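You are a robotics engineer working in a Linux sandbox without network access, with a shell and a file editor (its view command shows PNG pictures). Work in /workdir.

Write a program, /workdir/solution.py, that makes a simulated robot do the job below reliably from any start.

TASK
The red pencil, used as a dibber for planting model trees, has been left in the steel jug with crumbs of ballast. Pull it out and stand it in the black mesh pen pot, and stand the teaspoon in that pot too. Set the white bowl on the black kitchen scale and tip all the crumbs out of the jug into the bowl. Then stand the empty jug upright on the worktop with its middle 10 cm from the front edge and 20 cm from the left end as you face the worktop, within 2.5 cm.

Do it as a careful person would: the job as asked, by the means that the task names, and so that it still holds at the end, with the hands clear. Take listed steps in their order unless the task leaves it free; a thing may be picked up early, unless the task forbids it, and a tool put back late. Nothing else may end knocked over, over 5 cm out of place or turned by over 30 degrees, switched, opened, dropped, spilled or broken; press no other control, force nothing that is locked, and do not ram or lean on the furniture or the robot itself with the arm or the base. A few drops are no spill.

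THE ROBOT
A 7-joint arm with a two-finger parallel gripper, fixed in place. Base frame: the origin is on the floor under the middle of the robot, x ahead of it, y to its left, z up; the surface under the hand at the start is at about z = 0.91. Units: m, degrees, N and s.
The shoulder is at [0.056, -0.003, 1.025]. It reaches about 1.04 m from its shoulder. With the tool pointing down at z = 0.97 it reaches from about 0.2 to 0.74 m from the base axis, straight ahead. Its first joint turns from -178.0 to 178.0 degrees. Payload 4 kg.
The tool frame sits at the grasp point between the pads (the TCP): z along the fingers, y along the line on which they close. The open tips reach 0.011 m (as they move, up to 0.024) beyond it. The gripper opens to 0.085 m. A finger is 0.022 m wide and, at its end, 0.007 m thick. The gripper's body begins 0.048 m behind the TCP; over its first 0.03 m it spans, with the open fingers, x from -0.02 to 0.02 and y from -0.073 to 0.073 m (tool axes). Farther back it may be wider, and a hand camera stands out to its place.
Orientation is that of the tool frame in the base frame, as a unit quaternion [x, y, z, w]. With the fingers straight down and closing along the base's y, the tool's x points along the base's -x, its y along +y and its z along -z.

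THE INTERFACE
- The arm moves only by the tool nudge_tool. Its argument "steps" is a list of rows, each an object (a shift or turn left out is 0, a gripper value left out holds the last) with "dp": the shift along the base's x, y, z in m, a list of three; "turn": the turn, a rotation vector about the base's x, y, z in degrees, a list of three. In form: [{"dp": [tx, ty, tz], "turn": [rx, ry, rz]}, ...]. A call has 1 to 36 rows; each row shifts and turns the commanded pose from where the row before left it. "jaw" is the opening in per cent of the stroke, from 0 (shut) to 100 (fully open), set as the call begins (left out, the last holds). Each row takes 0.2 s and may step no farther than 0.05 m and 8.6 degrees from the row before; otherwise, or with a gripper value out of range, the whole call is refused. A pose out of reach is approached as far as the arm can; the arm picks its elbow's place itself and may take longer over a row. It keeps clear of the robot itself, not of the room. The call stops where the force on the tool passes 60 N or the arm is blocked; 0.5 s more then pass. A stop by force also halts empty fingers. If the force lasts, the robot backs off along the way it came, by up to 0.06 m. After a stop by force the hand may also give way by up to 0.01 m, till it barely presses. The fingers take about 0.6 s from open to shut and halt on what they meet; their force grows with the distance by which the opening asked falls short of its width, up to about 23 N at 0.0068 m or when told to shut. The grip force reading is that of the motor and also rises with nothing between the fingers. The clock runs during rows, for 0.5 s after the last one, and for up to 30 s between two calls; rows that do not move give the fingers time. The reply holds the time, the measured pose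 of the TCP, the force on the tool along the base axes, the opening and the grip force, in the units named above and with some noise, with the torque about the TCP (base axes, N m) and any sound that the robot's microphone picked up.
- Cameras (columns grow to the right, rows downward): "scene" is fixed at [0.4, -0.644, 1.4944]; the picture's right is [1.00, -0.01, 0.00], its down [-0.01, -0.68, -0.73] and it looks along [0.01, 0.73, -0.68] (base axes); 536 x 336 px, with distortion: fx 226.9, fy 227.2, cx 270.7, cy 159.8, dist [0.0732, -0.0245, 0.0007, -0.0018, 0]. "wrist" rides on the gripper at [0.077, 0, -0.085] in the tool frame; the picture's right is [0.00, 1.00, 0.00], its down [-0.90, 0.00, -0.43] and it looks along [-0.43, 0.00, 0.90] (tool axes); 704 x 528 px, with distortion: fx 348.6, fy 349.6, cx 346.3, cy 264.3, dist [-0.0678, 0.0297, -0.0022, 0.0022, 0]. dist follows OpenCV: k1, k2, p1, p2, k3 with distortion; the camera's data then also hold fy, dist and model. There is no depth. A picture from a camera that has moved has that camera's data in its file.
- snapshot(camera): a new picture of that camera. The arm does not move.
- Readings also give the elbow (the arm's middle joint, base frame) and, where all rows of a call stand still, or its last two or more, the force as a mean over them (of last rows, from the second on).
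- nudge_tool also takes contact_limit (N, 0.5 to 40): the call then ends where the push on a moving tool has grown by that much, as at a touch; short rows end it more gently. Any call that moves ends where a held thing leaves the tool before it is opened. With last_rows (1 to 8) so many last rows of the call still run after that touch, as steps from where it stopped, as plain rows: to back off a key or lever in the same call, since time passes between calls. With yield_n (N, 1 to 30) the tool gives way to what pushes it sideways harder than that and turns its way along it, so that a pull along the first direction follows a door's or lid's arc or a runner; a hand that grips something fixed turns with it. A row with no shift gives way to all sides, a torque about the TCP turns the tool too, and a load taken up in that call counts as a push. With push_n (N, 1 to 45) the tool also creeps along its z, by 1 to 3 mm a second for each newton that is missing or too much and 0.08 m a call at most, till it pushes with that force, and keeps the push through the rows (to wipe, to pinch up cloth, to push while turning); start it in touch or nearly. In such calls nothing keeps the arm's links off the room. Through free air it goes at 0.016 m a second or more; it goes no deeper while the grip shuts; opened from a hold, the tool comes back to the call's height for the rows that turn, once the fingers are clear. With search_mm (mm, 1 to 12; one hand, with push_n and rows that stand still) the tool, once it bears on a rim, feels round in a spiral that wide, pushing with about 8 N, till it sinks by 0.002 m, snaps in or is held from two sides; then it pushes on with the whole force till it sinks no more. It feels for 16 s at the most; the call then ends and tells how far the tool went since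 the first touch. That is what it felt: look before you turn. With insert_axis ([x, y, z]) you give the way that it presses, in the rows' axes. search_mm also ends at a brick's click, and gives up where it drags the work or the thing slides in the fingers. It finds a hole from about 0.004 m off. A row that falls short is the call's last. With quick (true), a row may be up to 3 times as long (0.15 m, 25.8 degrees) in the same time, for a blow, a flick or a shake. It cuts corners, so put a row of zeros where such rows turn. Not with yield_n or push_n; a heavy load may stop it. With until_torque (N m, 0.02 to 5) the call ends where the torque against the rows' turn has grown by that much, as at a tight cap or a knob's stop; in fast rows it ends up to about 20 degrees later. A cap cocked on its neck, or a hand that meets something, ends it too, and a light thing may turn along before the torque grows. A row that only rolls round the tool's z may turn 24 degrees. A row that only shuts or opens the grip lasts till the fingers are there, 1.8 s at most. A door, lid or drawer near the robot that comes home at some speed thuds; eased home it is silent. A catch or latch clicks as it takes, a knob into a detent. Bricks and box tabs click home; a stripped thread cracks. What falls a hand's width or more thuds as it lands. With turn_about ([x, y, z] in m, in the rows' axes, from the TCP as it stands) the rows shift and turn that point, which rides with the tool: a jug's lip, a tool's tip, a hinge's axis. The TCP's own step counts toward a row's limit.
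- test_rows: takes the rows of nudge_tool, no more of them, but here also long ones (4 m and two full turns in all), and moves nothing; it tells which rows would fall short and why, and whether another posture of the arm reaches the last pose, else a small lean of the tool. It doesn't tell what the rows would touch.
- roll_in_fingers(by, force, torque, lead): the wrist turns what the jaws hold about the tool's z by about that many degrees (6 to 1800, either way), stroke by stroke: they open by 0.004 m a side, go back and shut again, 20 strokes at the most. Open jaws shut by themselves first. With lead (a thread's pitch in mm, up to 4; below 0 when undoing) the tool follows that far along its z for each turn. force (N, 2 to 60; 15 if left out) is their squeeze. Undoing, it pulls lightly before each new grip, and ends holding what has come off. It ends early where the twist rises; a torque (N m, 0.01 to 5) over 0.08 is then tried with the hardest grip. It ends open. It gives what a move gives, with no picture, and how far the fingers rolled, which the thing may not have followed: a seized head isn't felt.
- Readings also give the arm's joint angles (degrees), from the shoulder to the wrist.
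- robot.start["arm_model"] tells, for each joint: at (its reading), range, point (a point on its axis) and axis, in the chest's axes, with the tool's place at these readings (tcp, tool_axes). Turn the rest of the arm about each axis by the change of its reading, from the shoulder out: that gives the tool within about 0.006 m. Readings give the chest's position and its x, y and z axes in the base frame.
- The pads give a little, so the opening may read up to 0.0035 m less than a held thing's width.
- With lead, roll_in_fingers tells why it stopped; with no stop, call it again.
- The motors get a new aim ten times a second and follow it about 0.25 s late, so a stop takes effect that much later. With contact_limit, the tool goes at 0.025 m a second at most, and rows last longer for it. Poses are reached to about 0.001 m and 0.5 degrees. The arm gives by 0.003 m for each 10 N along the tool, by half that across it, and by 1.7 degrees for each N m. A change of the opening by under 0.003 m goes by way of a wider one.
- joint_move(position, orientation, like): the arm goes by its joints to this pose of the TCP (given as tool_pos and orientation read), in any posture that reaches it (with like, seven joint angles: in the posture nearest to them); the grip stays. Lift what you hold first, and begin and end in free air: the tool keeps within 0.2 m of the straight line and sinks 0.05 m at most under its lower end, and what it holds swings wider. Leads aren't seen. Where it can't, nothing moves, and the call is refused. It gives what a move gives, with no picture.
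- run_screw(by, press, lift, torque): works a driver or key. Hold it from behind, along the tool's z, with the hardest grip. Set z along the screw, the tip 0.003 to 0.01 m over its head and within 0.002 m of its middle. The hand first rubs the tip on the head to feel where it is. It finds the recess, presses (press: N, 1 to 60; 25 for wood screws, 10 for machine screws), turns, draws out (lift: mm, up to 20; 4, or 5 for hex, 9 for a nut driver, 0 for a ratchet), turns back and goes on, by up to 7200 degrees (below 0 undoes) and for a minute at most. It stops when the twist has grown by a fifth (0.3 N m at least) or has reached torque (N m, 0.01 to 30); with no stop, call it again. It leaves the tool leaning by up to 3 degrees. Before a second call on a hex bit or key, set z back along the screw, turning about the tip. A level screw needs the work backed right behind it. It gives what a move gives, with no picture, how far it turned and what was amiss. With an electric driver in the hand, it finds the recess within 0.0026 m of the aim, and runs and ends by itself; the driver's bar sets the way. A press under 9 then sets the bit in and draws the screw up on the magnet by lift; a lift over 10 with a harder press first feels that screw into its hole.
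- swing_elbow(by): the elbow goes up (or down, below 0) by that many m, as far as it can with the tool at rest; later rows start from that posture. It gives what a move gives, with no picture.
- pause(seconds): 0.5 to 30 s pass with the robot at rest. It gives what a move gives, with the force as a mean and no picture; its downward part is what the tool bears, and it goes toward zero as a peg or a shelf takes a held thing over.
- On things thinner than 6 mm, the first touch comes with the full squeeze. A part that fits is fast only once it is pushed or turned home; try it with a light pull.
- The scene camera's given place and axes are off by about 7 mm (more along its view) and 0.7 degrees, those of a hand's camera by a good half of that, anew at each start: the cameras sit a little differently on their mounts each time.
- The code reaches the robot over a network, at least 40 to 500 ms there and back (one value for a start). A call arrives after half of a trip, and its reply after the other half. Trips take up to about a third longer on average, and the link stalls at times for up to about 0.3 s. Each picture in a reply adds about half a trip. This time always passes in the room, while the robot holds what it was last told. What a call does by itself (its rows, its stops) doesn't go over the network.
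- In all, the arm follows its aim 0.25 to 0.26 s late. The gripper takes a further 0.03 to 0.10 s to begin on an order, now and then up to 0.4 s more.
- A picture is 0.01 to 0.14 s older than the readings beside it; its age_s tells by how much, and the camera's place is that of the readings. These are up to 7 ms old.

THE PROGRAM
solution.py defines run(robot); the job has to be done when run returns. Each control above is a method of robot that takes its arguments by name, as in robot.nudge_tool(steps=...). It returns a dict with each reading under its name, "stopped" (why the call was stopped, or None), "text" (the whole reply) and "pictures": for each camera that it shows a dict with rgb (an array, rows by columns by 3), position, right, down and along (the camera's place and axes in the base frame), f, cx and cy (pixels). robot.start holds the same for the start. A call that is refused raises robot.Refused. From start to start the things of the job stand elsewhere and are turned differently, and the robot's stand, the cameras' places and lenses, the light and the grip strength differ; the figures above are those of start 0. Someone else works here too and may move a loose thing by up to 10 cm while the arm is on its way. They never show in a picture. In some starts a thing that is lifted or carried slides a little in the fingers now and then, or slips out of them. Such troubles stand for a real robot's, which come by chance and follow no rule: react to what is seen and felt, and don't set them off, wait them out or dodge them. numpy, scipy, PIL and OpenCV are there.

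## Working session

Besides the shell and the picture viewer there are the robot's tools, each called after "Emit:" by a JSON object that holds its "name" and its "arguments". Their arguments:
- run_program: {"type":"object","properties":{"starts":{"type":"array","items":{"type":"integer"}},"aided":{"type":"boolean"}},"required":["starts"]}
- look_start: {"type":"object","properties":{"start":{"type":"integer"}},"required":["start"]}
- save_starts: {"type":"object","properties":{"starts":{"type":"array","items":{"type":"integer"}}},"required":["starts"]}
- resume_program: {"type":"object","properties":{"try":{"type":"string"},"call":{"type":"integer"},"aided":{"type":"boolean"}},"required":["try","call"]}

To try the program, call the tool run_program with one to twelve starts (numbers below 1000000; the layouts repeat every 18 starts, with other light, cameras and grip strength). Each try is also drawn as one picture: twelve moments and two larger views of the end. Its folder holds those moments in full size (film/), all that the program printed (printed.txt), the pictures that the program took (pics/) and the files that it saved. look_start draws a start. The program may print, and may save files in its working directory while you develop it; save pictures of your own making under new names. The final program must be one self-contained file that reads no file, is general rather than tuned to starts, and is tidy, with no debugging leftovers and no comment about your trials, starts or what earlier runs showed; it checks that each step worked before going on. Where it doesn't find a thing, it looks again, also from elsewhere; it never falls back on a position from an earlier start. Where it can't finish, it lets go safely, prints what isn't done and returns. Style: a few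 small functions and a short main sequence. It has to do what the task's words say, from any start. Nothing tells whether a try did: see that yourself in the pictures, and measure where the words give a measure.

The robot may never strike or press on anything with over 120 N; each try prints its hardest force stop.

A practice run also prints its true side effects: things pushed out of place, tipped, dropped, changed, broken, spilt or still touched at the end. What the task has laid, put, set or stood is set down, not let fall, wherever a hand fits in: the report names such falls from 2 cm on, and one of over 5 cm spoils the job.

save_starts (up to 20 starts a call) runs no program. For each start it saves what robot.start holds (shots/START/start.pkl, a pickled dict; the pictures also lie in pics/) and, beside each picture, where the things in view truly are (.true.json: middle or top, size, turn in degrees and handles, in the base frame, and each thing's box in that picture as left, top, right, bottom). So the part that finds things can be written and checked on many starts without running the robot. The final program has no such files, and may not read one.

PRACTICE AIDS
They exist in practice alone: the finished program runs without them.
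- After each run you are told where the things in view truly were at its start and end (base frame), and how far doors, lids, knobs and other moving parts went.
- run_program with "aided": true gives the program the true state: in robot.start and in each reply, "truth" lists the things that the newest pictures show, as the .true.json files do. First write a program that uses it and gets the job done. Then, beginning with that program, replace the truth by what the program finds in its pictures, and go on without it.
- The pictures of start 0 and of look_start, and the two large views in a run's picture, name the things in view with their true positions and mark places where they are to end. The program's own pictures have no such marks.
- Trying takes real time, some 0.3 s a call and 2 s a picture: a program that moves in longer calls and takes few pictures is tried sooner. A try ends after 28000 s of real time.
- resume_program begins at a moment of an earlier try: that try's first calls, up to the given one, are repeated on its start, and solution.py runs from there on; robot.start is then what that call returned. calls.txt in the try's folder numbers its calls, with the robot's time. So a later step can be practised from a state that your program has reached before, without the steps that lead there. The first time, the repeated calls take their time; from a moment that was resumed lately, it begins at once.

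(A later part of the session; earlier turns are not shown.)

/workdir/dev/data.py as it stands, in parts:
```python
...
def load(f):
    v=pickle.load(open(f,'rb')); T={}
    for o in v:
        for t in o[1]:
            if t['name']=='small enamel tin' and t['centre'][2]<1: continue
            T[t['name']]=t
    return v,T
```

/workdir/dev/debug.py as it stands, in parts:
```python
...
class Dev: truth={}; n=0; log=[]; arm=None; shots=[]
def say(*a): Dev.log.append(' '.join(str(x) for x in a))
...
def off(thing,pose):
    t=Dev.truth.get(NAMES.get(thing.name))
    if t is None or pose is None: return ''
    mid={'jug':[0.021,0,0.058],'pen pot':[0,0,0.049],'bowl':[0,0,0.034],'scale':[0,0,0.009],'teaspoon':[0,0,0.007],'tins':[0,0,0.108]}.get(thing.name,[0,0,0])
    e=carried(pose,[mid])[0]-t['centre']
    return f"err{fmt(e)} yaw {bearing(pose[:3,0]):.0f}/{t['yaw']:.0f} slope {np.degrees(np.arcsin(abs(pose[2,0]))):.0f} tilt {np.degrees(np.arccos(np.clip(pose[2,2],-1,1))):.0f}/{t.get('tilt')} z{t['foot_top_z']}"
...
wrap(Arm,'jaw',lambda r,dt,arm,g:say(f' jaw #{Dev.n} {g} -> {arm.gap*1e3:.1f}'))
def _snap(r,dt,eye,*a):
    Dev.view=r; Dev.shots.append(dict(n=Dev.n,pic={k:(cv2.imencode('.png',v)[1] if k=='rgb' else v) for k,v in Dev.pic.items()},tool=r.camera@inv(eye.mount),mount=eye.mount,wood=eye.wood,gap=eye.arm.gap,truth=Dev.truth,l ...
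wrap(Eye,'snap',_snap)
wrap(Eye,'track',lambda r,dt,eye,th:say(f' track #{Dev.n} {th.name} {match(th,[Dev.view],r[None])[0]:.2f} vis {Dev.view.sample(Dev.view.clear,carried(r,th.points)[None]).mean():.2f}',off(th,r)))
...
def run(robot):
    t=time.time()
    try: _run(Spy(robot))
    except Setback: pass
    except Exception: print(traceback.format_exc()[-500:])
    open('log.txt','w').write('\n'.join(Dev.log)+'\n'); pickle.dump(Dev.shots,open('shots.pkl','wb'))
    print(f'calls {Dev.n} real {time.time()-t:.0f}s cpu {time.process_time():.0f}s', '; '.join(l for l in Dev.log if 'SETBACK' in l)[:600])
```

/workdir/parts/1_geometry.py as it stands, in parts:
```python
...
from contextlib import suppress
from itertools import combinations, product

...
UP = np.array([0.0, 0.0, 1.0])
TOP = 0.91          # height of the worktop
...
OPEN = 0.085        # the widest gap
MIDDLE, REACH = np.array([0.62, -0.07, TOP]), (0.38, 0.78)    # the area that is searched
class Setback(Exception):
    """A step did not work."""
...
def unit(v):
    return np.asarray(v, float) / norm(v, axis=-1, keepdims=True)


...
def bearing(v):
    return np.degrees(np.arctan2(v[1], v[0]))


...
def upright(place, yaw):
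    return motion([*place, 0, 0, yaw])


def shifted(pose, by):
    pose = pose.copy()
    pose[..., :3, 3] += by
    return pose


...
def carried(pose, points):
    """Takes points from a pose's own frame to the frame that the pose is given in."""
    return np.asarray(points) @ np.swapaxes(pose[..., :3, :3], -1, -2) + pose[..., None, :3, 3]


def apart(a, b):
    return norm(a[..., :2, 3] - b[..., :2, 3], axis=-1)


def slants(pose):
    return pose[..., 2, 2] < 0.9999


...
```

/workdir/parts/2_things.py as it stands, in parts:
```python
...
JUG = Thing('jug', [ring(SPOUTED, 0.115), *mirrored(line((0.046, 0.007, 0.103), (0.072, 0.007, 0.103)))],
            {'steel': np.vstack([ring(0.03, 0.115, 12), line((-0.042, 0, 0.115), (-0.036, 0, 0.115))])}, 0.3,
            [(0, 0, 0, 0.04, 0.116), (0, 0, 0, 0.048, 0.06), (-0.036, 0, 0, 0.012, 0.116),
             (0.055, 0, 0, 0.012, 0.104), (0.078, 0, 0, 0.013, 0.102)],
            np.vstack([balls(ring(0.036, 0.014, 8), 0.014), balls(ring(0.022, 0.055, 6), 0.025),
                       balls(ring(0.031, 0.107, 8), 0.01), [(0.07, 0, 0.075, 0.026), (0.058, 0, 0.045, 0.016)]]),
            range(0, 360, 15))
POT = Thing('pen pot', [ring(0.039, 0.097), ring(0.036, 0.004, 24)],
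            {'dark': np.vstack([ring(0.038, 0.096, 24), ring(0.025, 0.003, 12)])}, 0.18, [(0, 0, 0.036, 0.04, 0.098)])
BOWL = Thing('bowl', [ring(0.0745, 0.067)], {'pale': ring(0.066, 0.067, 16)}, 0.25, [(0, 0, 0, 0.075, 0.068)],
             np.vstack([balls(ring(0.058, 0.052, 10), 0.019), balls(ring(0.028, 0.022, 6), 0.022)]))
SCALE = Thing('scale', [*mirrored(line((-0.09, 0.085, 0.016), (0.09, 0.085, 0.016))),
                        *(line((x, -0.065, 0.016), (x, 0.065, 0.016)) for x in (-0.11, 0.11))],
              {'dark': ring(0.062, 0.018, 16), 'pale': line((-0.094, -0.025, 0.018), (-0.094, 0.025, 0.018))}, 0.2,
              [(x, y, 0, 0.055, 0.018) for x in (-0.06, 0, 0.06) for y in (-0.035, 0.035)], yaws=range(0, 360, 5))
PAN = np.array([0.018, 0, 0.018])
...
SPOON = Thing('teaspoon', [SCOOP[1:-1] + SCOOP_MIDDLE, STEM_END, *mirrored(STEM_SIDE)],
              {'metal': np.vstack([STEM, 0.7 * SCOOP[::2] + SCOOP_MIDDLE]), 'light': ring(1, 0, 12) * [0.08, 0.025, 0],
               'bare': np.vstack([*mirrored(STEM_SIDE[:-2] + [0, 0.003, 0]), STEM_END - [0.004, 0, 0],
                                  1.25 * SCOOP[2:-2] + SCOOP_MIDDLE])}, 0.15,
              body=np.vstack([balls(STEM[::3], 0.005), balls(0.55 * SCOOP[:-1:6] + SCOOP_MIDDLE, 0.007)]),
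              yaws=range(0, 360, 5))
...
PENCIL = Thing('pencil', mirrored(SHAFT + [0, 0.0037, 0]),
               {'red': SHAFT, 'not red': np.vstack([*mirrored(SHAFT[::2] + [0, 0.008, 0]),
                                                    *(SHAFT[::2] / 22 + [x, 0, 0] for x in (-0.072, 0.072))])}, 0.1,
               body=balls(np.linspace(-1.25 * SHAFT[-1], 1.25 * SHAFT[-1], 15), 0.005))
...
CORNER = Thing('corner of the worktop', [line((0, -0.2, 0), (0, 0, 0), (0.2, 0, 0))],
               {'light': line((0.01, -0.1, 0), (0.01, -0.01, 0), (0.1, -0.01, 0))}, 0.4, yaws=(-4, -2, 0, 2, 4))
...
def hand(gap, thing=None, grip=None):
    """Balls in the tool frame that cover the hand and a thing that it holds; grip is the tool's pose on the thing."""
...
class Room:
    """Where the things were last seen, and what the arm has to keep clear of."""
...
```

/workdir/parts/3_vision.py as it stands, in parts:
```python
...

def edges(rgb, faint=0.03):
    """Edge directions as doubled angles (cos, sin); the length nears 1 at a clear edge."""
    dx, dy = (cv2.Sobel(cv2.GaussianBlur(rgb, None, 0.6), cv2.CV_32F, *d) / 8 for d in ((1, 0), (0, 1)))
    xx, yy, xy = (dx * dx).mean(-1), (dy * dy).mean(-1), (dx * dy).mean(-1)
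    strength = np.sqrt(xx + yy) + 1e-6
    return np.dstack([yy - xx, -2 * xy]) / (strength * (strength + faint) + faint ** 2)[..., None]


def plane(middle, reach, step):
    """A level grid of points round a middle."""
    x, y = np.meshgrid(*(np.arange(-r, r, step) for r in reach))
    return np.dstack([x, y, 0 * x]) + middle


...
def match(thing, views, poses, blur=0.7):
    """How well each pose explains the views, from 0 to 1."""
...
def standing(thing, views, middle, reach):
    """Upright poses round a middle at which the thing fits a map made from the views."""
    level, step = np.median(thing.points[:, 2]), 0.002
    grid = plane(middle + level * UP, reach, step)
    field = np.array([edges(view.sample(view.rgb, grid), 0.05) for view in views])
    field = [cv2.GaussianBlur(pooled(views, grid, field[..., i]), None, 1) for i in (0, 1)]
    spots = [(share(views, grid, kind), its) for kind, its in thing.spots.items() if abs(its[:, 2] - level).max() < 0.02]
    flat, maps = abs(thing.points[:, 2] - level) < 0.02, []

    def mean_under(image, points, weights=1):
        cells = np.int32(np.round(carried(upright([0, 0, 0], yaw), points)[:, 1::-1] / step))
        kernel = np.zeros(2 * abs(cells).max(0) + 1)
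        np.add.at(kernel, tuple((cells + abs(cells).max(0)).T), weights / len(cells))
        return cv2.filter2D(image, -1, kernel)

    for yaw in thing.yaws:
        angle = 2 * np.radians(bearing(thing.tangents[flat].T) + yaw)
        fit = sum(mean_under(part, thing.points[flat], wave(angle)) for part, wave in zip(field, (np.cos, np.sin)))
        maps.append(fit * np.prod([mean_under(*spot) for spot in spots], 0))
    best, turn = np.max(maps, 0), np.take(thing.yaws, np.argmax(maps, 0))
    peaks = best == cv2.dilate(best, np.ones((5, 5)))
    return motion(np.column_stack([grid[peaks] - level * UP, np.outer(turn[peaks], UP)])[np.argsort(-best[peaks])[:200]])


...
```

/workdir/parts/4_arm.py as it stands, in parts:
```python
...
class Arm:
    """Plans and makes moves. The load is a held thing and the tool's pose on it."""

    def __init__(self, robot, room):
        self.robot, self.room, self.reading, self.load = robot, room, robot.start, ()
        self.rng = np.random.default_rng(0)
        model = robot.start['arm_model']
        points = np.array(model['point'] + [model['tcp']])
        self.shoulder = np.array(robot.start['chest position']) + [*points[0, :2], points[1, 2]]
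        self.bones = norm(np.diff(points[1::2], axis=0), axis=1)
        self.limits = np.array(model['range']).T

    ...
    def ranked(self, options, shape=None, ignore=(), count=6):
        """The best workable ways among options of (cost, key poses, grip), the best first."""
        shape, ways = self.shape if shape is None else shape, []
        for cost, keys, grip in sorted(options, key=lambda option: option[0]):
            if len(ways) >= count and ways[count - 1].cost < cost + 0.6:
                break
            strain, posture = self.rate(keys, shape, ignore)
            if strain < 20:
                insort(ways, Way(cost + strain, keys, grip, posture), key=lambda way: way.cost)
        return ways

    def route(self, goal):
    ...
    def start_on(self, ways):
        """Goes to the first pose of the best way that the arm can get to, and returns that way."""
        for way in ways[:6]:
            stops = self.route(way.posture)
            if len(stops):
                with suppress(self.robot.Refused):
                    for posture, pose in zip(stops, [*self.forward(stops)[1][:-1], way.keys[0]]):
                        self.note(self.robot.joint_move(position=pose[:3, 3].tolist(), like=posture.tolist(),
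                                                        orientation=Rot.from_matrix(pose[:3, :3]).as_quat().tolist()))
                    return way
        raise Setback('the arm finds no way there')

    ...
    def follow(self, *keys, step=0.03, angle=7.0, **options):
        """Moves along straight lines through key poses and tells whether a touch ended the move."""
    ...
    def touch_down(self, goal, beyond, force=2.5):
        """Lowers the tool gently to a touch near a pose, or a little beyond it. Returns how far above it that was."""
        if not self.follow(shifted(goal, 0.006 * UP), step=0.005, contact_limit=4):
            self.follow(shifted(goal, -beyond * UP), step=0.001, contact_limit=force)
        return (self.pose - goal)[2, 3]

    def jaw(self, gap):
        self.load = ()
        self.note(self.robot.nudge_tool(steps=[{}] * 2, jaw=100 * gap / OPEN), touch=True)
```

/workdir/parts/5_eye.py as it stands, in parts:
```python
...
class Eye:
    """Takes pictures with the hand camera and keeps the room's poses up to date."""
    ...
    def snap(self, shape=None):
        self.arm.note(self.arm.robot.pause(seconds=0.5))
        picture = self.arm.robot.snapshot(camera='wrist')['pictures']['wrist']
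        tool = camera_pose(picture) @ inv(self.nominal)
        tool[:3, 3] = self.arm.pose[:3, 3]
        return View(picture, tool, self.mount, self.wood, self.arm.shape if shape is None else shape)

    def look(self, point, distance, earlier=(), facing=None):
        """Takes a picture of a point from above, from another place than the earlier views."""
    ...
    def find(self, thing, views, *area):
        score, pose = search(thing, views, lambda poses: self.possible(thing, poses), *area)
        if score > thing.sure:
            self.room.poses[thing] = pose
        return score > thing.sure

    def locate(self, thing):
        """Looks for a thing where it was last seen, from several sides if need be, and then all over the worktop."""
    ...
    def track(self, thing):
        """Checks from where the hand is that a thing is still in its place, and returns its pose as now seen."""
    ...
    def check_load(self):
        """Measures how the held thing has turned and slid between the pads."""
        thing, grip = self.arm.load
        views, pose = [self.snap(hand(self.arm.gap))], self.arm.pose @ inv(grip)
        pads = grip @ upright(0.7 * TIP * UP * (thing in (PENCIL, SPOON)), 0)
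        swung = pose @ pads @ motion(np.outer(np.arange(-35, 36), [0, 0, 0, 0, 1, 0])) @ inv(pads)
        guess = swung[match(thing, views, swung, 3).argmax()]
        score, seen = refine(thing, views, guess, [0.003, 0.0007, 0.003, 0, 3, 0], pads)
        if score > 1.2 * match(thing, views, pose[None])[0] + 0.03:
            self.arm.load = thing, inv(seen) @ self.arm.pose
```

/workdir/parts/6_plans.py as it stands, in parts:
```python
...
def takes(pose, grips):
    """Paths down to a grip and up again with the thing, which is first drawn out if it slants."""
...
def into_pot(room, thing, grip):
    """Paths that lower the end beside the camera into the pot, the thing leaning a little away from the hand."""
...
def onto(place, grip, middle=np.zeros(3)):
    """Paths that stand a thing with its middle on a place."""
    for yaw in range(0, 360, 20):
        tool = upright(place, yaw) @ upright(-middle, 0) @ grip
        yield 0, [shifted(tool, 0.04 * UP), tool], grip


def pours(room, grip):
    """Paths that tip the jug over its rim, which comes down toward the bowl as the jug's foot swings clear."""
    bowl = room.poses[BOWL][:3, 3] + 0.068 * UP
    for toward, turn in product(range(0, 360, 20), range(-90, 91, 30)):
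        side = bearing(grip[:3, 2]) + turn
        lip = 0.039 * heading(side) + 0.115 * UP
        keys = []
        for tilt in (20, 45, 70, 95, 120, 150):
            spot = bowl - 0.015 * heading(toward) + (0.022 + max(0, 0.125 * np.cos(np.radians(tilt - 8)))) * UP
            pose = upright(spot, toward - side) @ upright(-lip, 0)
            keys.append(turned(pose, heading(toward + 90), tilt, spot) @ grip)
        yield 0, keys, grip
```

```bash
cd /workdir && python - <<'E'
p='/workdir/parts/3_vision.py'; s=open(p).read()
old=s[s.index("def edges"):s.index("def plane")]
new='''def edges(rgb, faint=0.045):
    """Directions of the edges in brightness and hue, as doubled angles (cos, sin); the length nears 1 at a clear edge."""
    layers = cv2.GaussianBlur(np.dstack([rgb, 7 * np.log((rgb[..., 1] + 0.15) / (rgb[..., 0] + 0.15))]), None, 0.6)
    dx, dy = (cv2.Sobel(layers, cv2.CV_32F, *d) / 8 for d in ((1, 0), (0, 1)))
    xx, yy, xy = (cv2.transform(part, np.ones((1, 4))) for part in (dx * dx, dy * dy, dx * dy))
    strength = np.sqrt(xx + yy) + 1e-6
    return np.dstack([yy - xx, -2 * xy]) / (strength * (strength + faint) + faint ** 2)[..., None]


'''
s=s.replace(old,new).replace("faint=0.045","faint=0.052").replace("grid), 0.05) for view","grid), 0.087) for view"); open(p,'w').write(s)
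p='/workdir/parts/2_things.py'; s=open(p).read()
s=s.replace("SCOOP_MIDDLE])}, 0.15,","SCOOP_MIDDLE])}, 0.2,"); open(p,'w').write(s)
p='/workdir/parts/4_arm.py'; s=open(p).read()
s=s.replace("self.rng = np.random.default_rng(0)","self.safe, self.rng = None, np.random.default_rng(0)")
s=s.replace('''        for way in ways[:6]:
''','''        self.safe = None
        for way in ways[:6]:
''').replace('''                    return way
''','''                    self.safe = way.keys[0]
                    return way
''').replace('''The load is a held thing and the tool's pose on it."""''','''The load is a held thing and the tool's pose on it; safe is a pose to back off to."""''')
open(p,'w').write(s)
p='/workdir/parts/5_eye.py'; s=open(p).read()
s=s.replace("if score > 1.2 * match(thing, views, pose[None])[0] + 0.03:","if score > 1.3 * match(thing, views, pose[None])[0] + 0.06:")
open(p,'w').write(s)
p='/workdir/parts/6_plans.py'; s=open(p).read()
s=s.replace('''def pours(''','''def aside(tool, grip):
    """Paths that set a thing down on the worktop, the nearer the better."""
    for place in plane(MIDDLE + 0.008 * UP, (0.22, 0.5), 0.06).reshape(-1, 3):
        for _, keys, _ in onto(place, grip):
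            yield 10 * apart(keys[0], tool), keys, grip


def pours(''')
open(p,'w').write(s)
E
cat > parts/7_steps.py <<'E'
# ---------------------------------------------------------------- the steps

def best_takes(arm, thing, grips, gap, uses):
    """Ways to take a thing, ranked together with the best way for each later use of that grip."""
    pose, ways = arm.room.poses[thing], []
    for way in arm.ranked(takes(pose, grips(thing, pose)), hand(gap), [thing], 30):
        if len(ways) < 4 and not any(np.allclose(way.grip, other.grip) for other in ways):
            later = [arm.ranked(use(way.grip), hand(gap, thing, way.grip), [thing], 1) for use in uses]
            if all(later):
                ways.append(way._replace(cost=way.cost + sum(its[0].cost for its in later)))
    return sorted(ways, key=lambda way: way.cost)


def take(eye, thing, grips, gap, *uses):
    """Finds a thing, follows it on the way down, grips it and lifts it."""
    arm, pose = eye.arm, eye.locate(thing)
    ways = best_takes(arm, thing, grips, gap, uses)
    arm.jaw(gap)
    way = arm.start_on(ways)
    arm.follow(eye.track(thing) @ inv(pose) @ way.keys[1], step=0.02)
    down, drawn, lifted = eye.track(thing) @ inv(pose) @ way.keys[2:]
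    if thing in (PENCIL, SPOON) and not slants(pose):
        short = arm.touch_down(down, 0.004)
        arm.follow(shifted(down, (short + 0.0005) * UP))
    else:
        short = arm.follow(down, step=0.005, contact_limit=4) and (arm.pose - down)[2, 3]
    if short > 0.004:
        raise Setback(f'the fingers did not get round the {thing.name}')
    arm.jaw(0)
    if arm.gap < (0.07 if thing is JUG else 0.0015):
        arm.jaw(gap)
        raise Setback(f'the fingers missed the {thing.name}')
    arm.load = thing, way.grip
    del eye.room.poses[thing]
    arm.follow(drawn, lifted, step=0.01)
    eye.check_load()


def line_up(eye, target, use):
    """Goes to the start of a way to use the load, and again until neither the load nor the target has shifted."""
    arm = eye.arm
    for _ in range(4):
        (thing, grip), pose = arm.load, eye.room.poses[target]
        way = arm.start_on(arm.ranked(use(grip)))
        eye.check_load()
        try:
            if apart(eye.track(target), pose) < 0.004 and arm.load[1] is grip:
                return way
        except Setback:
            eye.locate(target)
    raise Setback(f'the {thing.name} could not be lined up with the {target.name}')


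def let_go(eye):
    """Opens the fingers and draws the hand back."""
    arm, (thing, grip) = eye.arm, eye.arm.load
    eye.room.poses[thing] = arm.pose @ inv(grip)
    arm.jaw(min(arm.gap + 0.02, OPEN))
    back = shifted(arm.pose, 0.05 * unit(0.5 * UP - arm.pose[:3, 2]))
    arm.safe = shifted(back, 0.03 * UP)
    arm.follow(back, arm.safe, step=0.015)


def set_down(eye, way, floor=TOP):
    """Lowers the load till it touches, and lets go."""
    thing = eye.arm.load[0]
    if eye.arm.touch_down(way.keys[-1], 0.02) > 0.015:
        raise Setback(f'something is in the way under the {thing.name}')
    let_go(eye)
    pose = eye.room.poses[thing]
    eye.room.poses[thing] = upright([*pose[:2, 3], floor], bearing(pose[:3, 0]))


def stand_in_pot(eye, thing):
    def use(grip):
        return into_pot(eye.room, thing, grip)

    take(eye, thing, pinches, 0.022, use)
    eye.locate(POT)
    way = line_up(eye, POT, use)
    if eye.arm.touch_down(way.keys[-1], 0.008, 1.5) > 0.015:
        raise Setback(f'the {thing.name} did not go down into the pot')
    eye.track(POT)
    let_go(eye)
    eye.views = []
    for _ in range(2):
        eye.views.append(eye.look(eye.room.poses[POT][:3, 3] + 0.1 * UP, 0.27, eye.views))
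    if thing is PENCIL:
        eye.find(PENCIL, eye.views)


def bowl_onto_scale(eye):
    def pan():
        return carried(eye.room.poses[SCALE], [PAN])[0]

    def use(grip):
        return onto(pan() + 0.003 * UP, grip)

    take(eye, BOWL, rim_grips, 0.035, use)
    eye.locate(SCALE)
    set_down(eye, line_up(eye, SCALE, use), pan()[2])
    if norm(eye.locate(BOWL)[:3, 3] - pan()) > 0.015:
        raise Setback('the bowl is not on the middle of the scale')


def jug_place(room):
    return carried(room.poses[CORNER], [[0.1, -0.2, 0]])[0]


def onto_jug_place(room, grip):
    return onto(jug_place(room) + 0.002 * UP, grip, JUG_MIDDLE)


def crumbs_into_bowl(eye):
    arm, pour = eye.arm, partial(pours, eye.room)
    take(eye, JUG, neck_grips, OPEN, pour, partial(onto_jug_place, eye.room))
    way = line_up(eye, BOWL, pour)
    arm.follow(*way.keys[1:4], step=0.02, angle=5)
    arm.follow(*way.keys[4:], step=0.01, angle=1.5)
    eye.snap()
    eye.snap()
    arm.follow(*way.keys[-2::-1], step=0.02, angle=5)
    eye.snap()


def jug_onto_place(eye):
    use = partial(onto_jug_place, eye.room)
    if not eye.arm.load:
        take(eye, JUG, neck_grips, OPEN, use)
    set_down(eye, line_up(eye, CORNER, use))
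    if norm(carried(eye.locate(JUG), [JUG_MIDDLE])[0] - jug_place(eye.room)) > 0.01:
        raise Setback('the jug is not on its place')


def recover(eye):
    """Backs off and sets down whatever the hand holds."""
    arm = eye.arm
    with suppress(Setback):
        if arm.safe is not None:
            arm.follow(arm.safe, step=0.015)
        if arm.load:
            set_down(eye, arm.start_on(arm.ranked(aside(arm.pose, arm.load[1]))))


def attempt(eye, step):
    for _ in range(4):
        try:
            step(eye)
            return True
        except Setback as setback:
            print(f'Setback: {setback}.')
            recover(eye)
    return False


STEPS = [('find the things', Eye.survey),
         ('stand the pencil in the pen pot', partial(stand_in_pot, thing=PENCIL)),
         ('stand the teaspoon in the pen pot', partial(stand_in_pot, thing=SPOON)),
         ('set the bowl on the scale', bowl_onto_scale),
         ('tip the crumbs into the bowl', crumbs_into_bowl),
         ('stand the jug on its place', jug_onto_place)]


def run(robot):
    eye = Eye(Arm(robot, Room(robot.start['pictures']['scene']['position'])))
    for done, (_, step) in enumerate(STEPS):
        if not attempt(eye, step):
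            print('Not done:', '; '.join(name for name, _ in STEPS[done:]))
            return
    print('All done.')
E
sed -i 's/^from itertools import/from functools import partial\nfrom itertools import/' parts/1_geometry.py
sed -i "s/^POT = Thing/JUG_MIDDLE = np.array([0.01, 0, 0])\nPOT = Thing/" parts/2_things.py
python - <<'E'
p='/workdir/dev/debug.py'; s=open(p).read()
s=s.replace("'; '.join(l for l in Dev.log if 'SETBACK' in l)[:600])",")")
s=s.replace("def _snap(r,dt,eye,*a):\n","def _snap(r,dt,eye,*a):\n    if eye.arm.load and not a: th,g=eye.arm.load; say(f'  held #{Dev.n} {th.name} gap {eye.arm.gap*1e3:.1f}',off(th,eye.arm.pose@inv(g)))\n")
open(p,'w').write(s)
E
./build.sh dev
```

```text
998 solution.py
```

Emit:
{"name": "run_program", "arguments": {"starts": [4,6], "aided": true}}

```text
start 4: the program ran to its end; ended at 500 s after 261 calls; force stops 0; side effects: none; picture: runs/016_start4/film.png
truly, at the start (base frame, m): pencil middle [0.667, 0.348, 0.914], turned -131.0 degrees; pen pot middle [0.45, 0.168, 0.959], turned 174.0 degrees; teaspoon middle [0.437, -0.441, 0.917], turned 137.0 degrees; mixing bowl middle [0.681, -0.213, 0.944], turned 63.0 degrees; kitchen scale pan top [0.616, 0.0, 0.928], turned -90.0 degrees; ballast jug middle [0.732, 0.19, 0.968], turned -40.0 degrees; hobby cupboard worktop top [0.688, -0.55, 0.91], turned -90.0 degrees; small enamel tin middle [0.62, 0.398, 1.018], turned 180.0 degrees; small enamel tin middle [0.62, 0.398, 0.946], turned 180.0 degrees; kitchen scale tare button middle [0.512, -0.055, 0.929], slid to -0.0 (shut 0.0, open 0.002); kitchen scale middle [0.598, 0.0, 0.919], turned -90.0 degrees
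truly, at the end (base frame, m): pencil middle [0.461, 0.157, 0.986], turned -73.0 degrees; pen pot middle [0.459, 0.173, 0.959], turned 169.0 degrees; teaspoon middle [0.471, 0.174, 0.974], turned -76.0 degrees; mixing bowl middle [0.62, 0.005, 0.962], turned 85.0 degrees; kitchen scale pan top [0.616, 0.0, 0.928], turned -90.0 degrees; ballast jug middle [0.482, 0.354, 0.968], turned 80.0 degrees; hobby cupboard worktop top [0.688, -0.55, 0.91], turned -90.0 degrees; small enamel tin middle [0.62, 0.398, 1.018], turned 180.0 degrees; small enamel tin middle [0.62, 0.398, 0.946], turned 180.0 degrees; kitchen scale middle [0.598, 0.0, 0.919], turned -90.0 degrees
truly, parts that move: kitchen scale tare button slides from 0 (shut) to 2 (open) mm: -0 at the start, -0 to -0 on the way, -0 at the end
Setback: the arm finds no way there.
Setback: the jug is not on its place.
All done.
calls 261 real 541s cpu 91s

start 6: the program ran to its end; ended at 632 s after 345 calls; force stops 0; side effects: none; picture: runs/016_start6/film.png
truly, at the start (base frame, m): pencil middle [0.575, 0.29, 1.033], turned -95.0 degrees; pen pot middle [0.401, 0.174, 0.959], turned 57.0 degrees; teaspoon middle [0.389, -0.523, 0.917], turned -154.0 degrees; mixing bowl middle [0.665, -0.227, 0.944], turned 90.0 degrees; kitchen scale pan top [0.566, 0.0, 0.928], turned -90.0 degrees; ballast jug middle [0.594, 0.23, 0.968], turned -40.0 degrees; kitchen scale tare button middle [0.462, -0.055, 0.929], slid to -0.0 (shut 0.0, open 0.002); kitchen scale middle [0.548, 0.0, 0.919], turned -90.0 degrees; small enamel tin middle [0.57, 0.398, 1.018], turned 180.0 degrees
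truly, at the end (base frame, m): pencil middle [0.397, 0.186, 0.985], turned -91.0 degrees; pen pot middle [0.392, 0.17, 0.959], turned 54.0 degrees; teaspoon middle [0.382, 0.173, 0.974], turned 95.0 degrees; mixing bowl middle [0.58, 0.01, 0.962], turned 58.0 degrees; kitchen scale pan top [0.566, 0.0, 0.928], turned -90.0 degrees; ballast jug middle [0.43, 0.338, 0.968], turned -80.0 degrees; small enamel tin middle [0.57, 0.398, 1.018], turned 180.0 degrees; small enamel tin middle [0.57, 0.398, 0.946], turned 180.0 degrees; kitchen scale middle [0.548, 0.0, 0.919], turned -90.0 degrees
truly, parts that move: kitchen scale tare button slides from 0 (shut) to 2 (open) mm: -0 at the start, -0 to -0 on the way, -0 at the end; second left hobby cupboard drawer slides from 0 (shut) to 475 (open) mm: 0 at the start, 0 to 0 on the way, 0 at the end
Setback: the bowl is not on the middle of the scale.
Setback: the arm finds no way there.
Setback: the jug slipped out of the fingers.
Setback: the arm finds no way there.
Setback: the jug is not on its place.
All done.
calls 345 real 709s cpu 127s
```

```bash
cd /workdir; grep -v "^ go\|^ jaw" $(ls -d runs/*start4 | tail -1)/log.txt | tail -n +18 | cut -c1-150
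```

```text
  held #49 pencil gap 6.8 err[-1.4 -2.9 3.5] yaw 45/-134 slope 19 tilt 19/102 z[1.094, 1.159]
 search pen pot n1 0.25 [450 168 910] err[-0.1 -0.3 0.0] yaw 0/174 slope 0 tilt 0/0 z[0.91, 1.008]
   REFUSED joint_move it found no way there; nothing moved
 load #56 pencil 0.39 gap 6.5 grip [-67 0.0 20] 0/35 err[-0.5 1.4 4.9] yaw 119/-59 slope 76 tilt 76/93 z[1.034, 1.203]
  held #58 pencil gap 6.5 err[-0.5 1.4 4.9] yaw 119/-59 slope 76 tilt 76/93 z[1.034, 1.203]
 track #58 pen pot 0.05 vis 0.18 err[-0.1 -0.3 0.0] yaw 0/174 slope 0 tilt 0/0 z[0.91, 1.008]
   stop 60 nudge_tool stopped in row 3: the force on the tool changed by as much as was asked; the commanded pose now lies on the row's line, as far a
 touch #60 4.5 [-0.5 1.0 0.6] [46 21 -1.9 90 39 86 63]
  held #62 pencil gap 6.5 err[-0.6 1.4 4.6] yaw 120/-57 slope 76 tilt 76/93 z[0.914, 1.083]
 track #62 pen pot 0.19 vis 0.74 err[0.7 -0.2 0.0] yaw 0/174 slope 0 tilt 0/0 z[0.91, 1.008]
 search pencil n2 0.69 [457 152 992] err[-0.1 -0.6 5.5] yaw 118/-62 slope 54 tilt 54/107 z[0.913, 1.059]
 search teaspoon n1 0.31 [437 -441 910] err[-0.4 -0.3 0.0] yaw 137/137 slope 0 tilt 0/0 z[0.91, 0.924]
 track #82 teaspoon 0.13 vis 0.70 err[0.4 0.2 0.0] yaw 136/137 slope 0 tilt 0/0 z[0.91, 0.924]
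 track #85 teaspoon 0.12 vis 0.65 err[-1.0 0.1 0.0] yaw 137/137 slope 0 tilt 0/0 z[0.91, 0.924]
   stop 87 nudge_tool stopped in row 7: the force on the tool changed by as much as was asked; the commanded pose now lies on the row's line, as far a
 touch #87 1.5 [0.4 0.5 0.4] [-7.8 36 68 124 72 -44 -74]
 load #92 teaspoon 0.07 gap 6.2 grip [25 -0.0 23] 180/45 err[1.2 -1.8 2.4] yaw 138/137 slope 0 tilt 0/4 z[0.946, 0.962]
  held #99 teaspoon gap 6.0 err[2.6 2.4 0.8] yaw -135/-135 slope 29 tilt 29/26 z[1.107, 1.182]
 search pen pot n1 0.23 [452 169 910] err[1.6 1.2 0.0] yaw 0/174 slope 0 tilt 0/0 z[0.91, 1.008]
 load #103 teaspoon 0.02 gap 6.0 grip [25 -0.0 23] 180/45 err[-0.8 2.3 -1.8] yaw -61/-61 slope 80 tilt 80/77 z[1.042, 1.181]
  held #105 teaspoon gap 6.0 err[-0.8 2.3 -1.8] yaw -61/-61 slope 80 tilt 80/77 z[1.042, 1.181]
 track #105 pen pot 0.20 vis 0.79 err[1.1 1.7 0.0] yaw 0/174 slope 0 tilt 0/0 z[0.91, 1.008]
 touch #107 -7.5 [-0.4 0.3 0.0] [45 25 -2.8 91 35 79 61]
  held #109 teaspoon gap 6.0 err[-1.3 2.3 -1.5] yaw -60/-60 slope 80 tilt 80/77 z[0.921, 1.06]
 track #109 pen pot 0.15 vis 0.70 err[-1.3 -0.1 0.0] yaw 0/174 slope 0 tilt 0/0 z[0.91, 1.008]
 search bowl n1 0.47 [681 -213 910] err[-0.5 -0.0 0.0] yaw 0/63 slope 0 tilt 0/0 z[0.91, 0.978]
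 track #128 bowl 0.43 vis 0.92 err[0.9 0.5 0.0] yaw 0/63 slope 0 tilt 0/0 z[0.91, 0.978]
 track #131 bowl 0.30 vis 0.79 err[1.2 1.1 0.0] yaw 0/63 slope 0 tilt 0/0 z[0.91, 0.978]
 load #136 bowl 0.20 gap 12.4 grip [-62 -23 48] 22/22 err[-5.5 -2.3 3.4] yaw -1/64 slope 0 tilt 0/1 z[0.95, 1.022]
  held #140 bowl gap 12.4 err[-2.9 -1.6 5.4] yaw 19/87 slope 14 tilt 27/26 z[0.982, 1.116]
 search scale n1 0.22 [598 0.6 910] err[0.4 0.6 0.0] yaw -0/-90 slope 0 tilt 0/0 z[0.91, 0.928]
 load #143 bowl 0.17 gap 12.4 grip [-62 -23 48] 22/22 err[-3.7 -3.5 3.9] yaw 20/85 slope 0 tilt 0/1 z[0.966, 1.036]
  held #145 bowl gap 12.4 err[-3.7 -3.5 3.8] yaw 20/85 slope 0 tilt 0/1 z[0.966, 1.036]
 track #145 scale 0.11 vis 0.46 err[0.3 0.6 0.0] yaw -0/-90 slope 0 tilt 0/0 z[0.91, 0.928]
   stop 147 nudge_tool stopped in row 9: the force on the tool changed by as much as was asked; the commanded pose now lies on the row's line, as far 
 touch #147 1.1 [0.2 -0.4 -1.5] [-18 22 -2.9 96 -22 52 -22]
 search bowl n1 0.52 [621 4.7 928] err[0.8 -0.3 0.0] yaw 0/85 slope 0 tilt 0/0 z[0.928, 0.996]
 search jug n1 0.47 [716 203 910] err[-0.1 -0.3 0.0] yaw -41/-40 slope 0 tilt 0/0 z[0.91, 1.026]
 track #162 jug 0.42 vis 1.00 err[-0.5 -0.5 0.0] yaw -40/-40 slope 0 tilt 0/0 z[0.91, 1.026]
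 track #165 jug 0.39 vis 1.00 err[0.2 -1.0 0.0] yaw -41/-40 slope 0 tilt 0/0 z[0.91, 1.026]
 load #170 jug 0.19 gap 78.1 grip [0.0 -0.2 101] 35/38 err[12 -1.3 8.5] yaw -42/-41 slope 16 tilt 20/0 z[0.949, 1.066]
SETBACK 170 the arm finds no way there
   stop 174 nudge_tool stopped in row 8: the force on the tool changed by as much as was asked; the commanded pose now lies on the row's line, as far 
 touch #174 1.2 [0.3 -0.4 -2.4] [33 37 2.1 72 38 55 -74]
 search jug n1 0.49 [679 221 910] err[0.1 -0.0 0.0] yaw -59/-59 slope 0 tilt 0/0 z[0.91, 1.026]
 track #185 jug 0.38 vis 1.00 err[1.1 -1.0 0.0] yaw -59/-59 slope 0 tilt 0/0 z[0.91, 1.026]
 track #188 jug 0.35 vis 1.00 err[1.0 -1.8 0.0] yaw -58/-59 slope 0 tilt 0/0 z[0.91, 1.026]
 load #193 jug 0.14 gap 78.0 grip [0.0 0.0 102] 35/58 err[1.3 -0.7 0.2] yaw -58/-59 slope 0 tilt 0/0 z[0.95, 1.066]
 load #200 jug 0.20 gap 77.5 grip [0.1 0.7 104] 35/62 err[-5.0 -8.8 -1.4] yaw 13/16 slope 11 tilt 23/10 z[1.03, 1.164]
  held #202 jug gap 77.5 err[-5.0 -8.8 -1.5] yaw 13/16 slope 11 tilt 23/10 z[1.03, 1.164]
 track #202 bowl 0.20 vis 0.52 err[-0.0 1.1 0.0] yaw 0/85 slope 0 tilt 0/0 z[0.928, 0.996]
 load #205 jug 0.19 gap 77.5 grip [0.1 0.7 104] 35/62 err[-5.0 -8.2 -2.3] yaw 14/17 slope 8 tilt 20/9 z[1.029, 1.168]
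  held #207 jug gap 77.5 err[-5.0 -8.2 -2.4] yaw 14/17 slope 8 tilt 20/9 z[1.029, 1.168]
 track #207 bowl 0.15 vis 0.45 err[0.9 0.4 0.0] yaw 0/85 slope 0 tilt 0/0 z[0.928, 0.996]
  held #212 jug gap 77.5 err[-2.4 5.2 8.2] yaw -32/-25 slope 12 tilt 150/135 z[0.977, 1.17]
  held #214 jug gap 77.5 err[-2.3 5.3 8.1] yaw -32/-25 slope 12 tilt 150/135 z[0.977, 1.17]
  held #217 jug gap 77.5 err[-4.5 -9.3 -2.3] yaw 13/17 slope 8 tilt 20/10 z[1.03, 1.17]
 load #221 jug 0.17 gap 77.5 grip [0.1 0.7 104] 35/62 err[5.1 -8.0 -4.6] yaw 80/79 slope 0 tilt 0/17 z[0.936, 1.095]
  held #223 jug gap 77.5 err[5.1 -8.0 -4.7] yaw 80/79 slope 0 tilt 0/17 z[0.936, 1.095]
 track #223 corner of the worktop 0.24 vis 0.57 
   stop 224 nudge_tool stopped in row 7: the force on the tool changed by as much as was asked; the commanded pose now lies on the row's line, as far 
 touch #224 7.8 [-0.3 0.8 -0.3] [8.3 41 -2.7 82 -57 85 125]
 search jug n1 0.54 [465 359 910] err[0.8 0.4 0.0] yaw 76/76 slope 0 tilt 0/0 z[0.91, 1.026]
SETBACK 230 the jug is not on its place
 search jug n1 0.52 [464 359 910] err[-0.1 0.4 0.0] yaw 76/76 slope 0 tilt 0/0 z[0.91, 1.026]
 track #239 jug 0.52 vis 1.00 err[0.6 0.2 0.0] yaw 75/76 slope 0 tilt 0/0 z[0.91, 1.026]
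 track #242 jug 0.50 vis 1.00 err[0.8 0.4 0.0] yaw 75/76 slope 0 tilt 0/0 z[0.91, 1.026]
 load #247 jug 0.29 gap 78.0 grip [-1.1 -0.3 103] 35/45 err[-0.1 4.3 1.2] yaw 75/75 slope 4 tilt 5/0 z[0.948, 1.065]
 load #251 jug 0.30 gap 78.0 grip [-1.1 -0.3 103] 35/45 err[-1.0 4.0 1.2] yaw 80/81 slope 0 tilt 0/5 z[0.943, 1.074]
  held #253 jug gap 78.0 err[-1.0 4.0 1.1] yaw 80/81 slope 0 tilt 0/5 z[0.943, 1.074]
 track #253 corner of the worktop 0.51 vis 0.91 
   stop 255 nudge_tool stopped in row 7: the force on the tool changed by as much as was asked; the commanded pose now lies on the row's line, as far 
 touch #255 1.2 [0.9 0.3 -1.9] [16 35 1.1 80 -46 79 115]
 search jug n1 0.45 [479 332 910] err[0.9 -0.8 0.0] yaw 80/80 slope 0 tilt 0/0 z[0.91, 1.026]
```

```bash
cd /workdir && python dev/shots.py 016_start4 170 193 200 212 217 221 115 119 156
```

```text
(no output)
```

View /tmp/a.png

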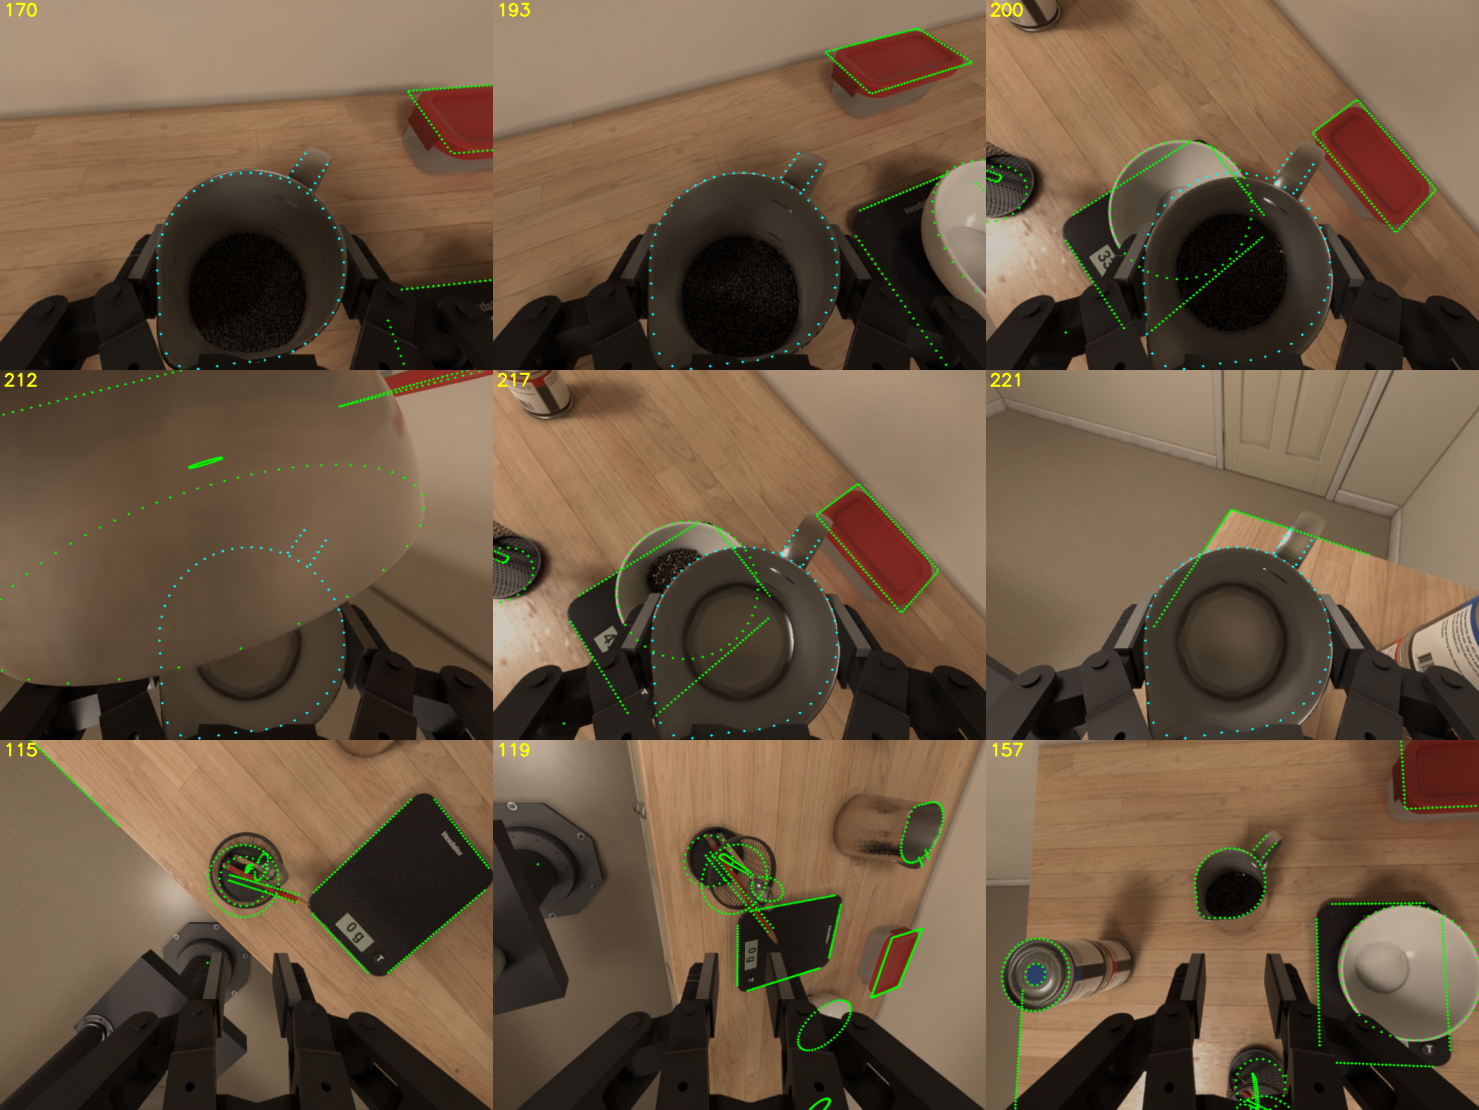

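```bash
cd /workdir && grep -v "^ go\|^ jaw\|  held\|stop .* force on the tool changed" runs/016_start6/log.txt | tail -n +12 | cut -c1-135 | sed 's/ z\[.*//' | grep -v "^ track.*err\[-\?[01]\.[0-9] -\?[01]\.[0-9]"; grep "^ go" runs/016_start4/log.txt | awk '{printf "%s %s %s %s | ", $2,$3,$4,$5}'
```

```text
 search pencil n2 0.76 [574 285 1033] err[-1.2 -5.1 0.2] yaw -95/-95 slope 18 tilt 18/22
 track #35 pencil 0.65 vis 1.00 err[-1.2 -5.1 -0.1] yaw -95/-95 slope 18 tilt 18/22
 track #38 pencil 0.40 vis 0.81 err[-1.2 -5.1 -0.0] yaw -95/-95 slope 18 tilt 18/22
 load #43 pencil 0.22 gap 6.7 grip [-37 0.0 15] 0/25 err[-1.8 -4.4 1.0] yaw -95/-94 slope 18 tilt 34/21
 search pen pot n1 0.20 [401 174 910] err[0.4 -0.2 0.0] yaw 0/57 slope 0 tilt 0/0
 load #52 pencil 0.22 gap 6.3 grip [-37 0.0 15] 0/25 err[0.1 -4.0 -1.8] yaw -79/-79 slope 76 tilt 76/81
 touch #56 -1.4 [-0.3 1.0 0.6] [-6.3 19 1.5 109 -49 79 -50]
 track #58 pen pot 0.22 vis 0.75 err[-0.4 3.8 0.0] yaw 0/57 slope 0 tilt 0/0
 search pencil n2 0.67 [399 183 976] err[0.1 -6.3 -8.6] yaw -81/-81 slope 54 tilt 54/61
 search teaspoon n1 0.34 [389 -523 910] err[-0.1 0.0 0.0] yaw -154/-154 slope 0 tilt 0/0
 touch #83 1.9 [0.6 0.2 0.1] [-77 52 -2.4 56 -32 82 109]
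 load #88 teaspoon 0.08 gap 6.5 grip [22 -0.0 24] 180/35 err[1.3 0.5 2.4] yaw -155/-155 slope 0 tilt 0/1
 search pen pot n1 0.21 [400 173 910] err[-1.2 -0.8 0.0] yaw 0/57 slope 0 tilt 0/0
 load #96 teaspoon 0.04 gap 6.0 grip [22 -0.0 24] 180/35 err[-0.2 -2.3 -0.4] yaw 101/100 slope 80 tilt 80/77
 touch #100 -8.1 [0.6 0.4 0.3] [-8.6 17 -0.2 112 -44 74 -50]
 track #102 pen pot 0.15 vis 0.69 err[-3.8 3.3 0.0] yaw 0/57 slope 0 tilt 0/0
 search bowl n1 0.45 [666 -227 910] err[1.0 -0.2 0.0] yaw 0/90 slope 0 tilt 0/0
 track #121 bowl 0.41 vis 0.88 err[2.2 0.3 0.0] yaw 0/90 slope 0 tilt 0/0
 track #124 bowl 0.27 vis 0.78 err[2.0 0.7 0.0] yaw 0/90 slope 0 tilt 0/0
 load #129 bowl 0.10 gap 11.2 grip [-67 0.6 54] -35/26 err[-3.9 10 -0.9] yaw 6/90 slope 1 tilt 14/1
 search scale n1 0.12 [548 0.2 910] err[-0.3 0.2 0.0] yaw -0/-90 slope 0 tilt 0/0
 search scale n2 0.37 [548 0.6 910] err[0.2 0.6 0.0] yaw -1/-90 slope 0 tilt 0/0
 load #141 bowl 0.06 gap 11.2 grip [-67 0.6 54] -35/26 err[-2.7 9.8 -3.7] yaw -0/84 slope 0 tilt 0/14
 touch #145 -0.1 [-1.0 -0.8 -1.3] [12 10 -1.7 114 30 42 -127]
 search bowl n1 0.47 [569 -19 928] err[-0.4 0.0 0.0] yaw 0/84 slope 0 tilt 0/0
SETBACK 151 the bowl is not on the middle of the scale
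 search bowl n1 0.47 [569 -19 928] err[-0.4 0.2 0.0] yaw 0/84 slope 0 tilt 0/0
 track #164 bowl 0.34 vis 0.77 err[0.9 2.6 0.0] yaw 0/84 slope 0 tilt 0/0
 load #169 bowl 0.01 gap 12.1 grip [-51 -43 54] 40/22 err[-2.7 -3.1 -1.9] yaw 0/86 slope 1 tilt 1/2
 search scale n1 0.11 [548 -0.0 910] err[-0.1 -0.0 0.0] yaw -0/-90 slope 0 tilt 0/0
 search scale n2 0.37 [549 0.6 910] err[1.0 0.6 0.0] yaw -1/-90 slope 0 tilt 0/0
 load #179 bowl 0.02 gap 10.6 grip [-51 -43 54] 40/22 err[-5.1 -1.9 -0.9] yaw -20/68 slope 0 tilt 0/3
 touch #183 -3.0 [0.4 -0.4 -2.2] [-11 10 0.1 112 -18 39 -47]
 search bowl n1 0.47 [574 2.6 928] err[-0.8 0.6 0.0] yaw 0/67 slope 0 tilt 0/0
 search jug n1 0.50 [577 243 910] err[-0.4 -0.7 0.0] yaw -40/-40 slope 0 tilt 0/0
 load #207 jug 0.22 gap 78.7 grip [0.2 -0.8 101] 130/25 err[1.2 25 0.9] yaw -36/-40 slope 21 tilt 33/1
SETBACK 207 the arm finds no way there
 touch #211 1.2 [0.0 -0.9 -2.7] [16 28 -1.3 80 -22 59 62]
 search jug n1 0.43 [565 214 910] err[-3.4 -4.3 0.0] yaw -63/-50 slope 0 tilt 0/0
 load #232 jug 0.15 gap 78.6 grip [0.0 0.0 102] 145/58 err[-1.0 -1.1 0.9] yaw -55/-50 slope 0 tilt 0/0
   stop 233 joint_move the held thing left the tool; the commanded pose is now the measured one F [-0.5 0.0 -0.7]
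SETBACK 233 the jug slipped out of the fingers
 search jug n1 0.53 [569 174 910] err[0.6 0.2 0.0] yaw -56/-55 slope 0 tilt 0/0
 load #251 jug 0.23 gap 77.9 grip [0.9 -0.6 102] 145/22 err[0.2 27 0.7] yaw -49/-55 slope 29 tilt 36/0
SETBACK 251 the arm finds no way there
 touch #255 2.5 [0.2 -0.2 -3.2] [17 22 0.7 88 -14 51 35]
 search jug n1 0.48 [560 189 910] err[1.4 -0.2 0.0] yaw -98/-100 slope 0 tilt 0/0
 load #275 jug 0.19 gap 79.1 grip [0.0 0.0 102] 180/58 err[0.1 -1.0 0.1] yaw -99/-100 slope 0 tilt 0/0
 load #279 jug 0.19 gap 78.0 grip [-2.5 -0.7 106] 180/59 err[0.3 -2.7 4.3] yaw -132/-137 slope 18 tilt 21/19
 track #281 bowl 0.15 vis 0.48 err[0.4 -2.4 0.0] yaw 0/67 slope 0 tilt 0/0
 load #284 jug 0.19 gap 78.0 grip [-2.5 -0.7 106] 180/59 err[0.5 -2.8 4.2] yaw -132/-136 slope 17 tilt 20/18
 load #300 jug 0.19 gap 76.9 grip [3.2 -0.4 111] -180/58 err[20 -25 3.0] yaw -60/-74 slope 1 tilt 1/38
 track #302 corner of the worktop 0.27 vis 0.66 
 load #305 jug 0.19 gap 76.9 grip [3.2 -0.4 111] -180/58 err[20 -25 3.0] yaw -60/-74 slope 0 tilt 0/36
 track #307 corner of the worktop 0.28 vis 0.74 
 touch #309 4.3 [-0.5 0.1 -3.0] [13 37 -2.4 87 -54 84 126]
 search jug n1 0.37 [387 420 910] err[1.0 -0.3 0.0] yaw -70/-71 slope 0 tilt 0/0
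SETBACK 315 the jug is not on its place
 search jug n1 0.49 [386 421 910] err[0.3 -0.1 0.0] yaw -71/-71 slope 0 tilt 0/0
 load #332 jug 0.17 gap 79.2 grip [0.0 0.0 102] 180/50 err[-0.2 -1.1 0.5] yaw -71/-71 slope 0 tilt 0/1
 load #335 jug 0.17 gap 79.2 grip [0.0 0.0 102] 180/50 err[0.2 -0.9 0.3] yaw -80/-80 slope 0 tilt 0/0
 track #337 corner of the worktop 0.43 vis 0.79 
 touch #339 -2.0 [0.1 0.4 -2.8] [15 25 -2.0 103 -59 61 118]
 search jug n1 0.48 [427 358 910] err[1.1 -1.0 0.0] yaw -80/-80 slope 0 tilt 0/0
#3 t8 n6 c-0.9 | #6 t11 n13 c-1.0 | #10 t16 n14 c-0.9 | #16 t31 n14 c-0.6 | #20 t36 n12 c-1.0 | #24 t67 n6 c-1.1 | #28 t75 n11 c-0.4 | #33 t85 n4 c2.3 | #47 t105 n9 c-1.5 | #54 t124 n24 c1.5 | #66 t145 n9 c-1.4 | #70 t151 n13 c-0.5 | #75 t161 n15 c-1.4 | #80 t175 n4 c6.7 | #97 t208 n14 c-1.3 | #101 t216 n24 c2.6 | #113 t236 n9 c-1.5 | #117 t242 n13 c-0.6 | #121 t249 n8 c-1.2 | #126 t258 n4 c3.0 | #138 t276 n9 c-1.4 | #141 t283 n11 c2.4 | #151 t298 n6 c-1.5 | #155 t306 n6 c-1.0 | #160 t325 n4 c3.4 | #172 t343 n15 c0.8 | #178 t356 n12 c-1.0 | #183 t367 n4 c3.3 | #198 t397 n1 c1.8 | #203 t403 n1 c1.3 | #219 t436 n10 c0.7 | #228 t452 n9 c-1.4 | #232 t456 n6 c-1.5 | #237 t467 n4 c1.5 | #249 t483 n11 c0.6 | #259 t499 n9 c-1.4 | 
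```

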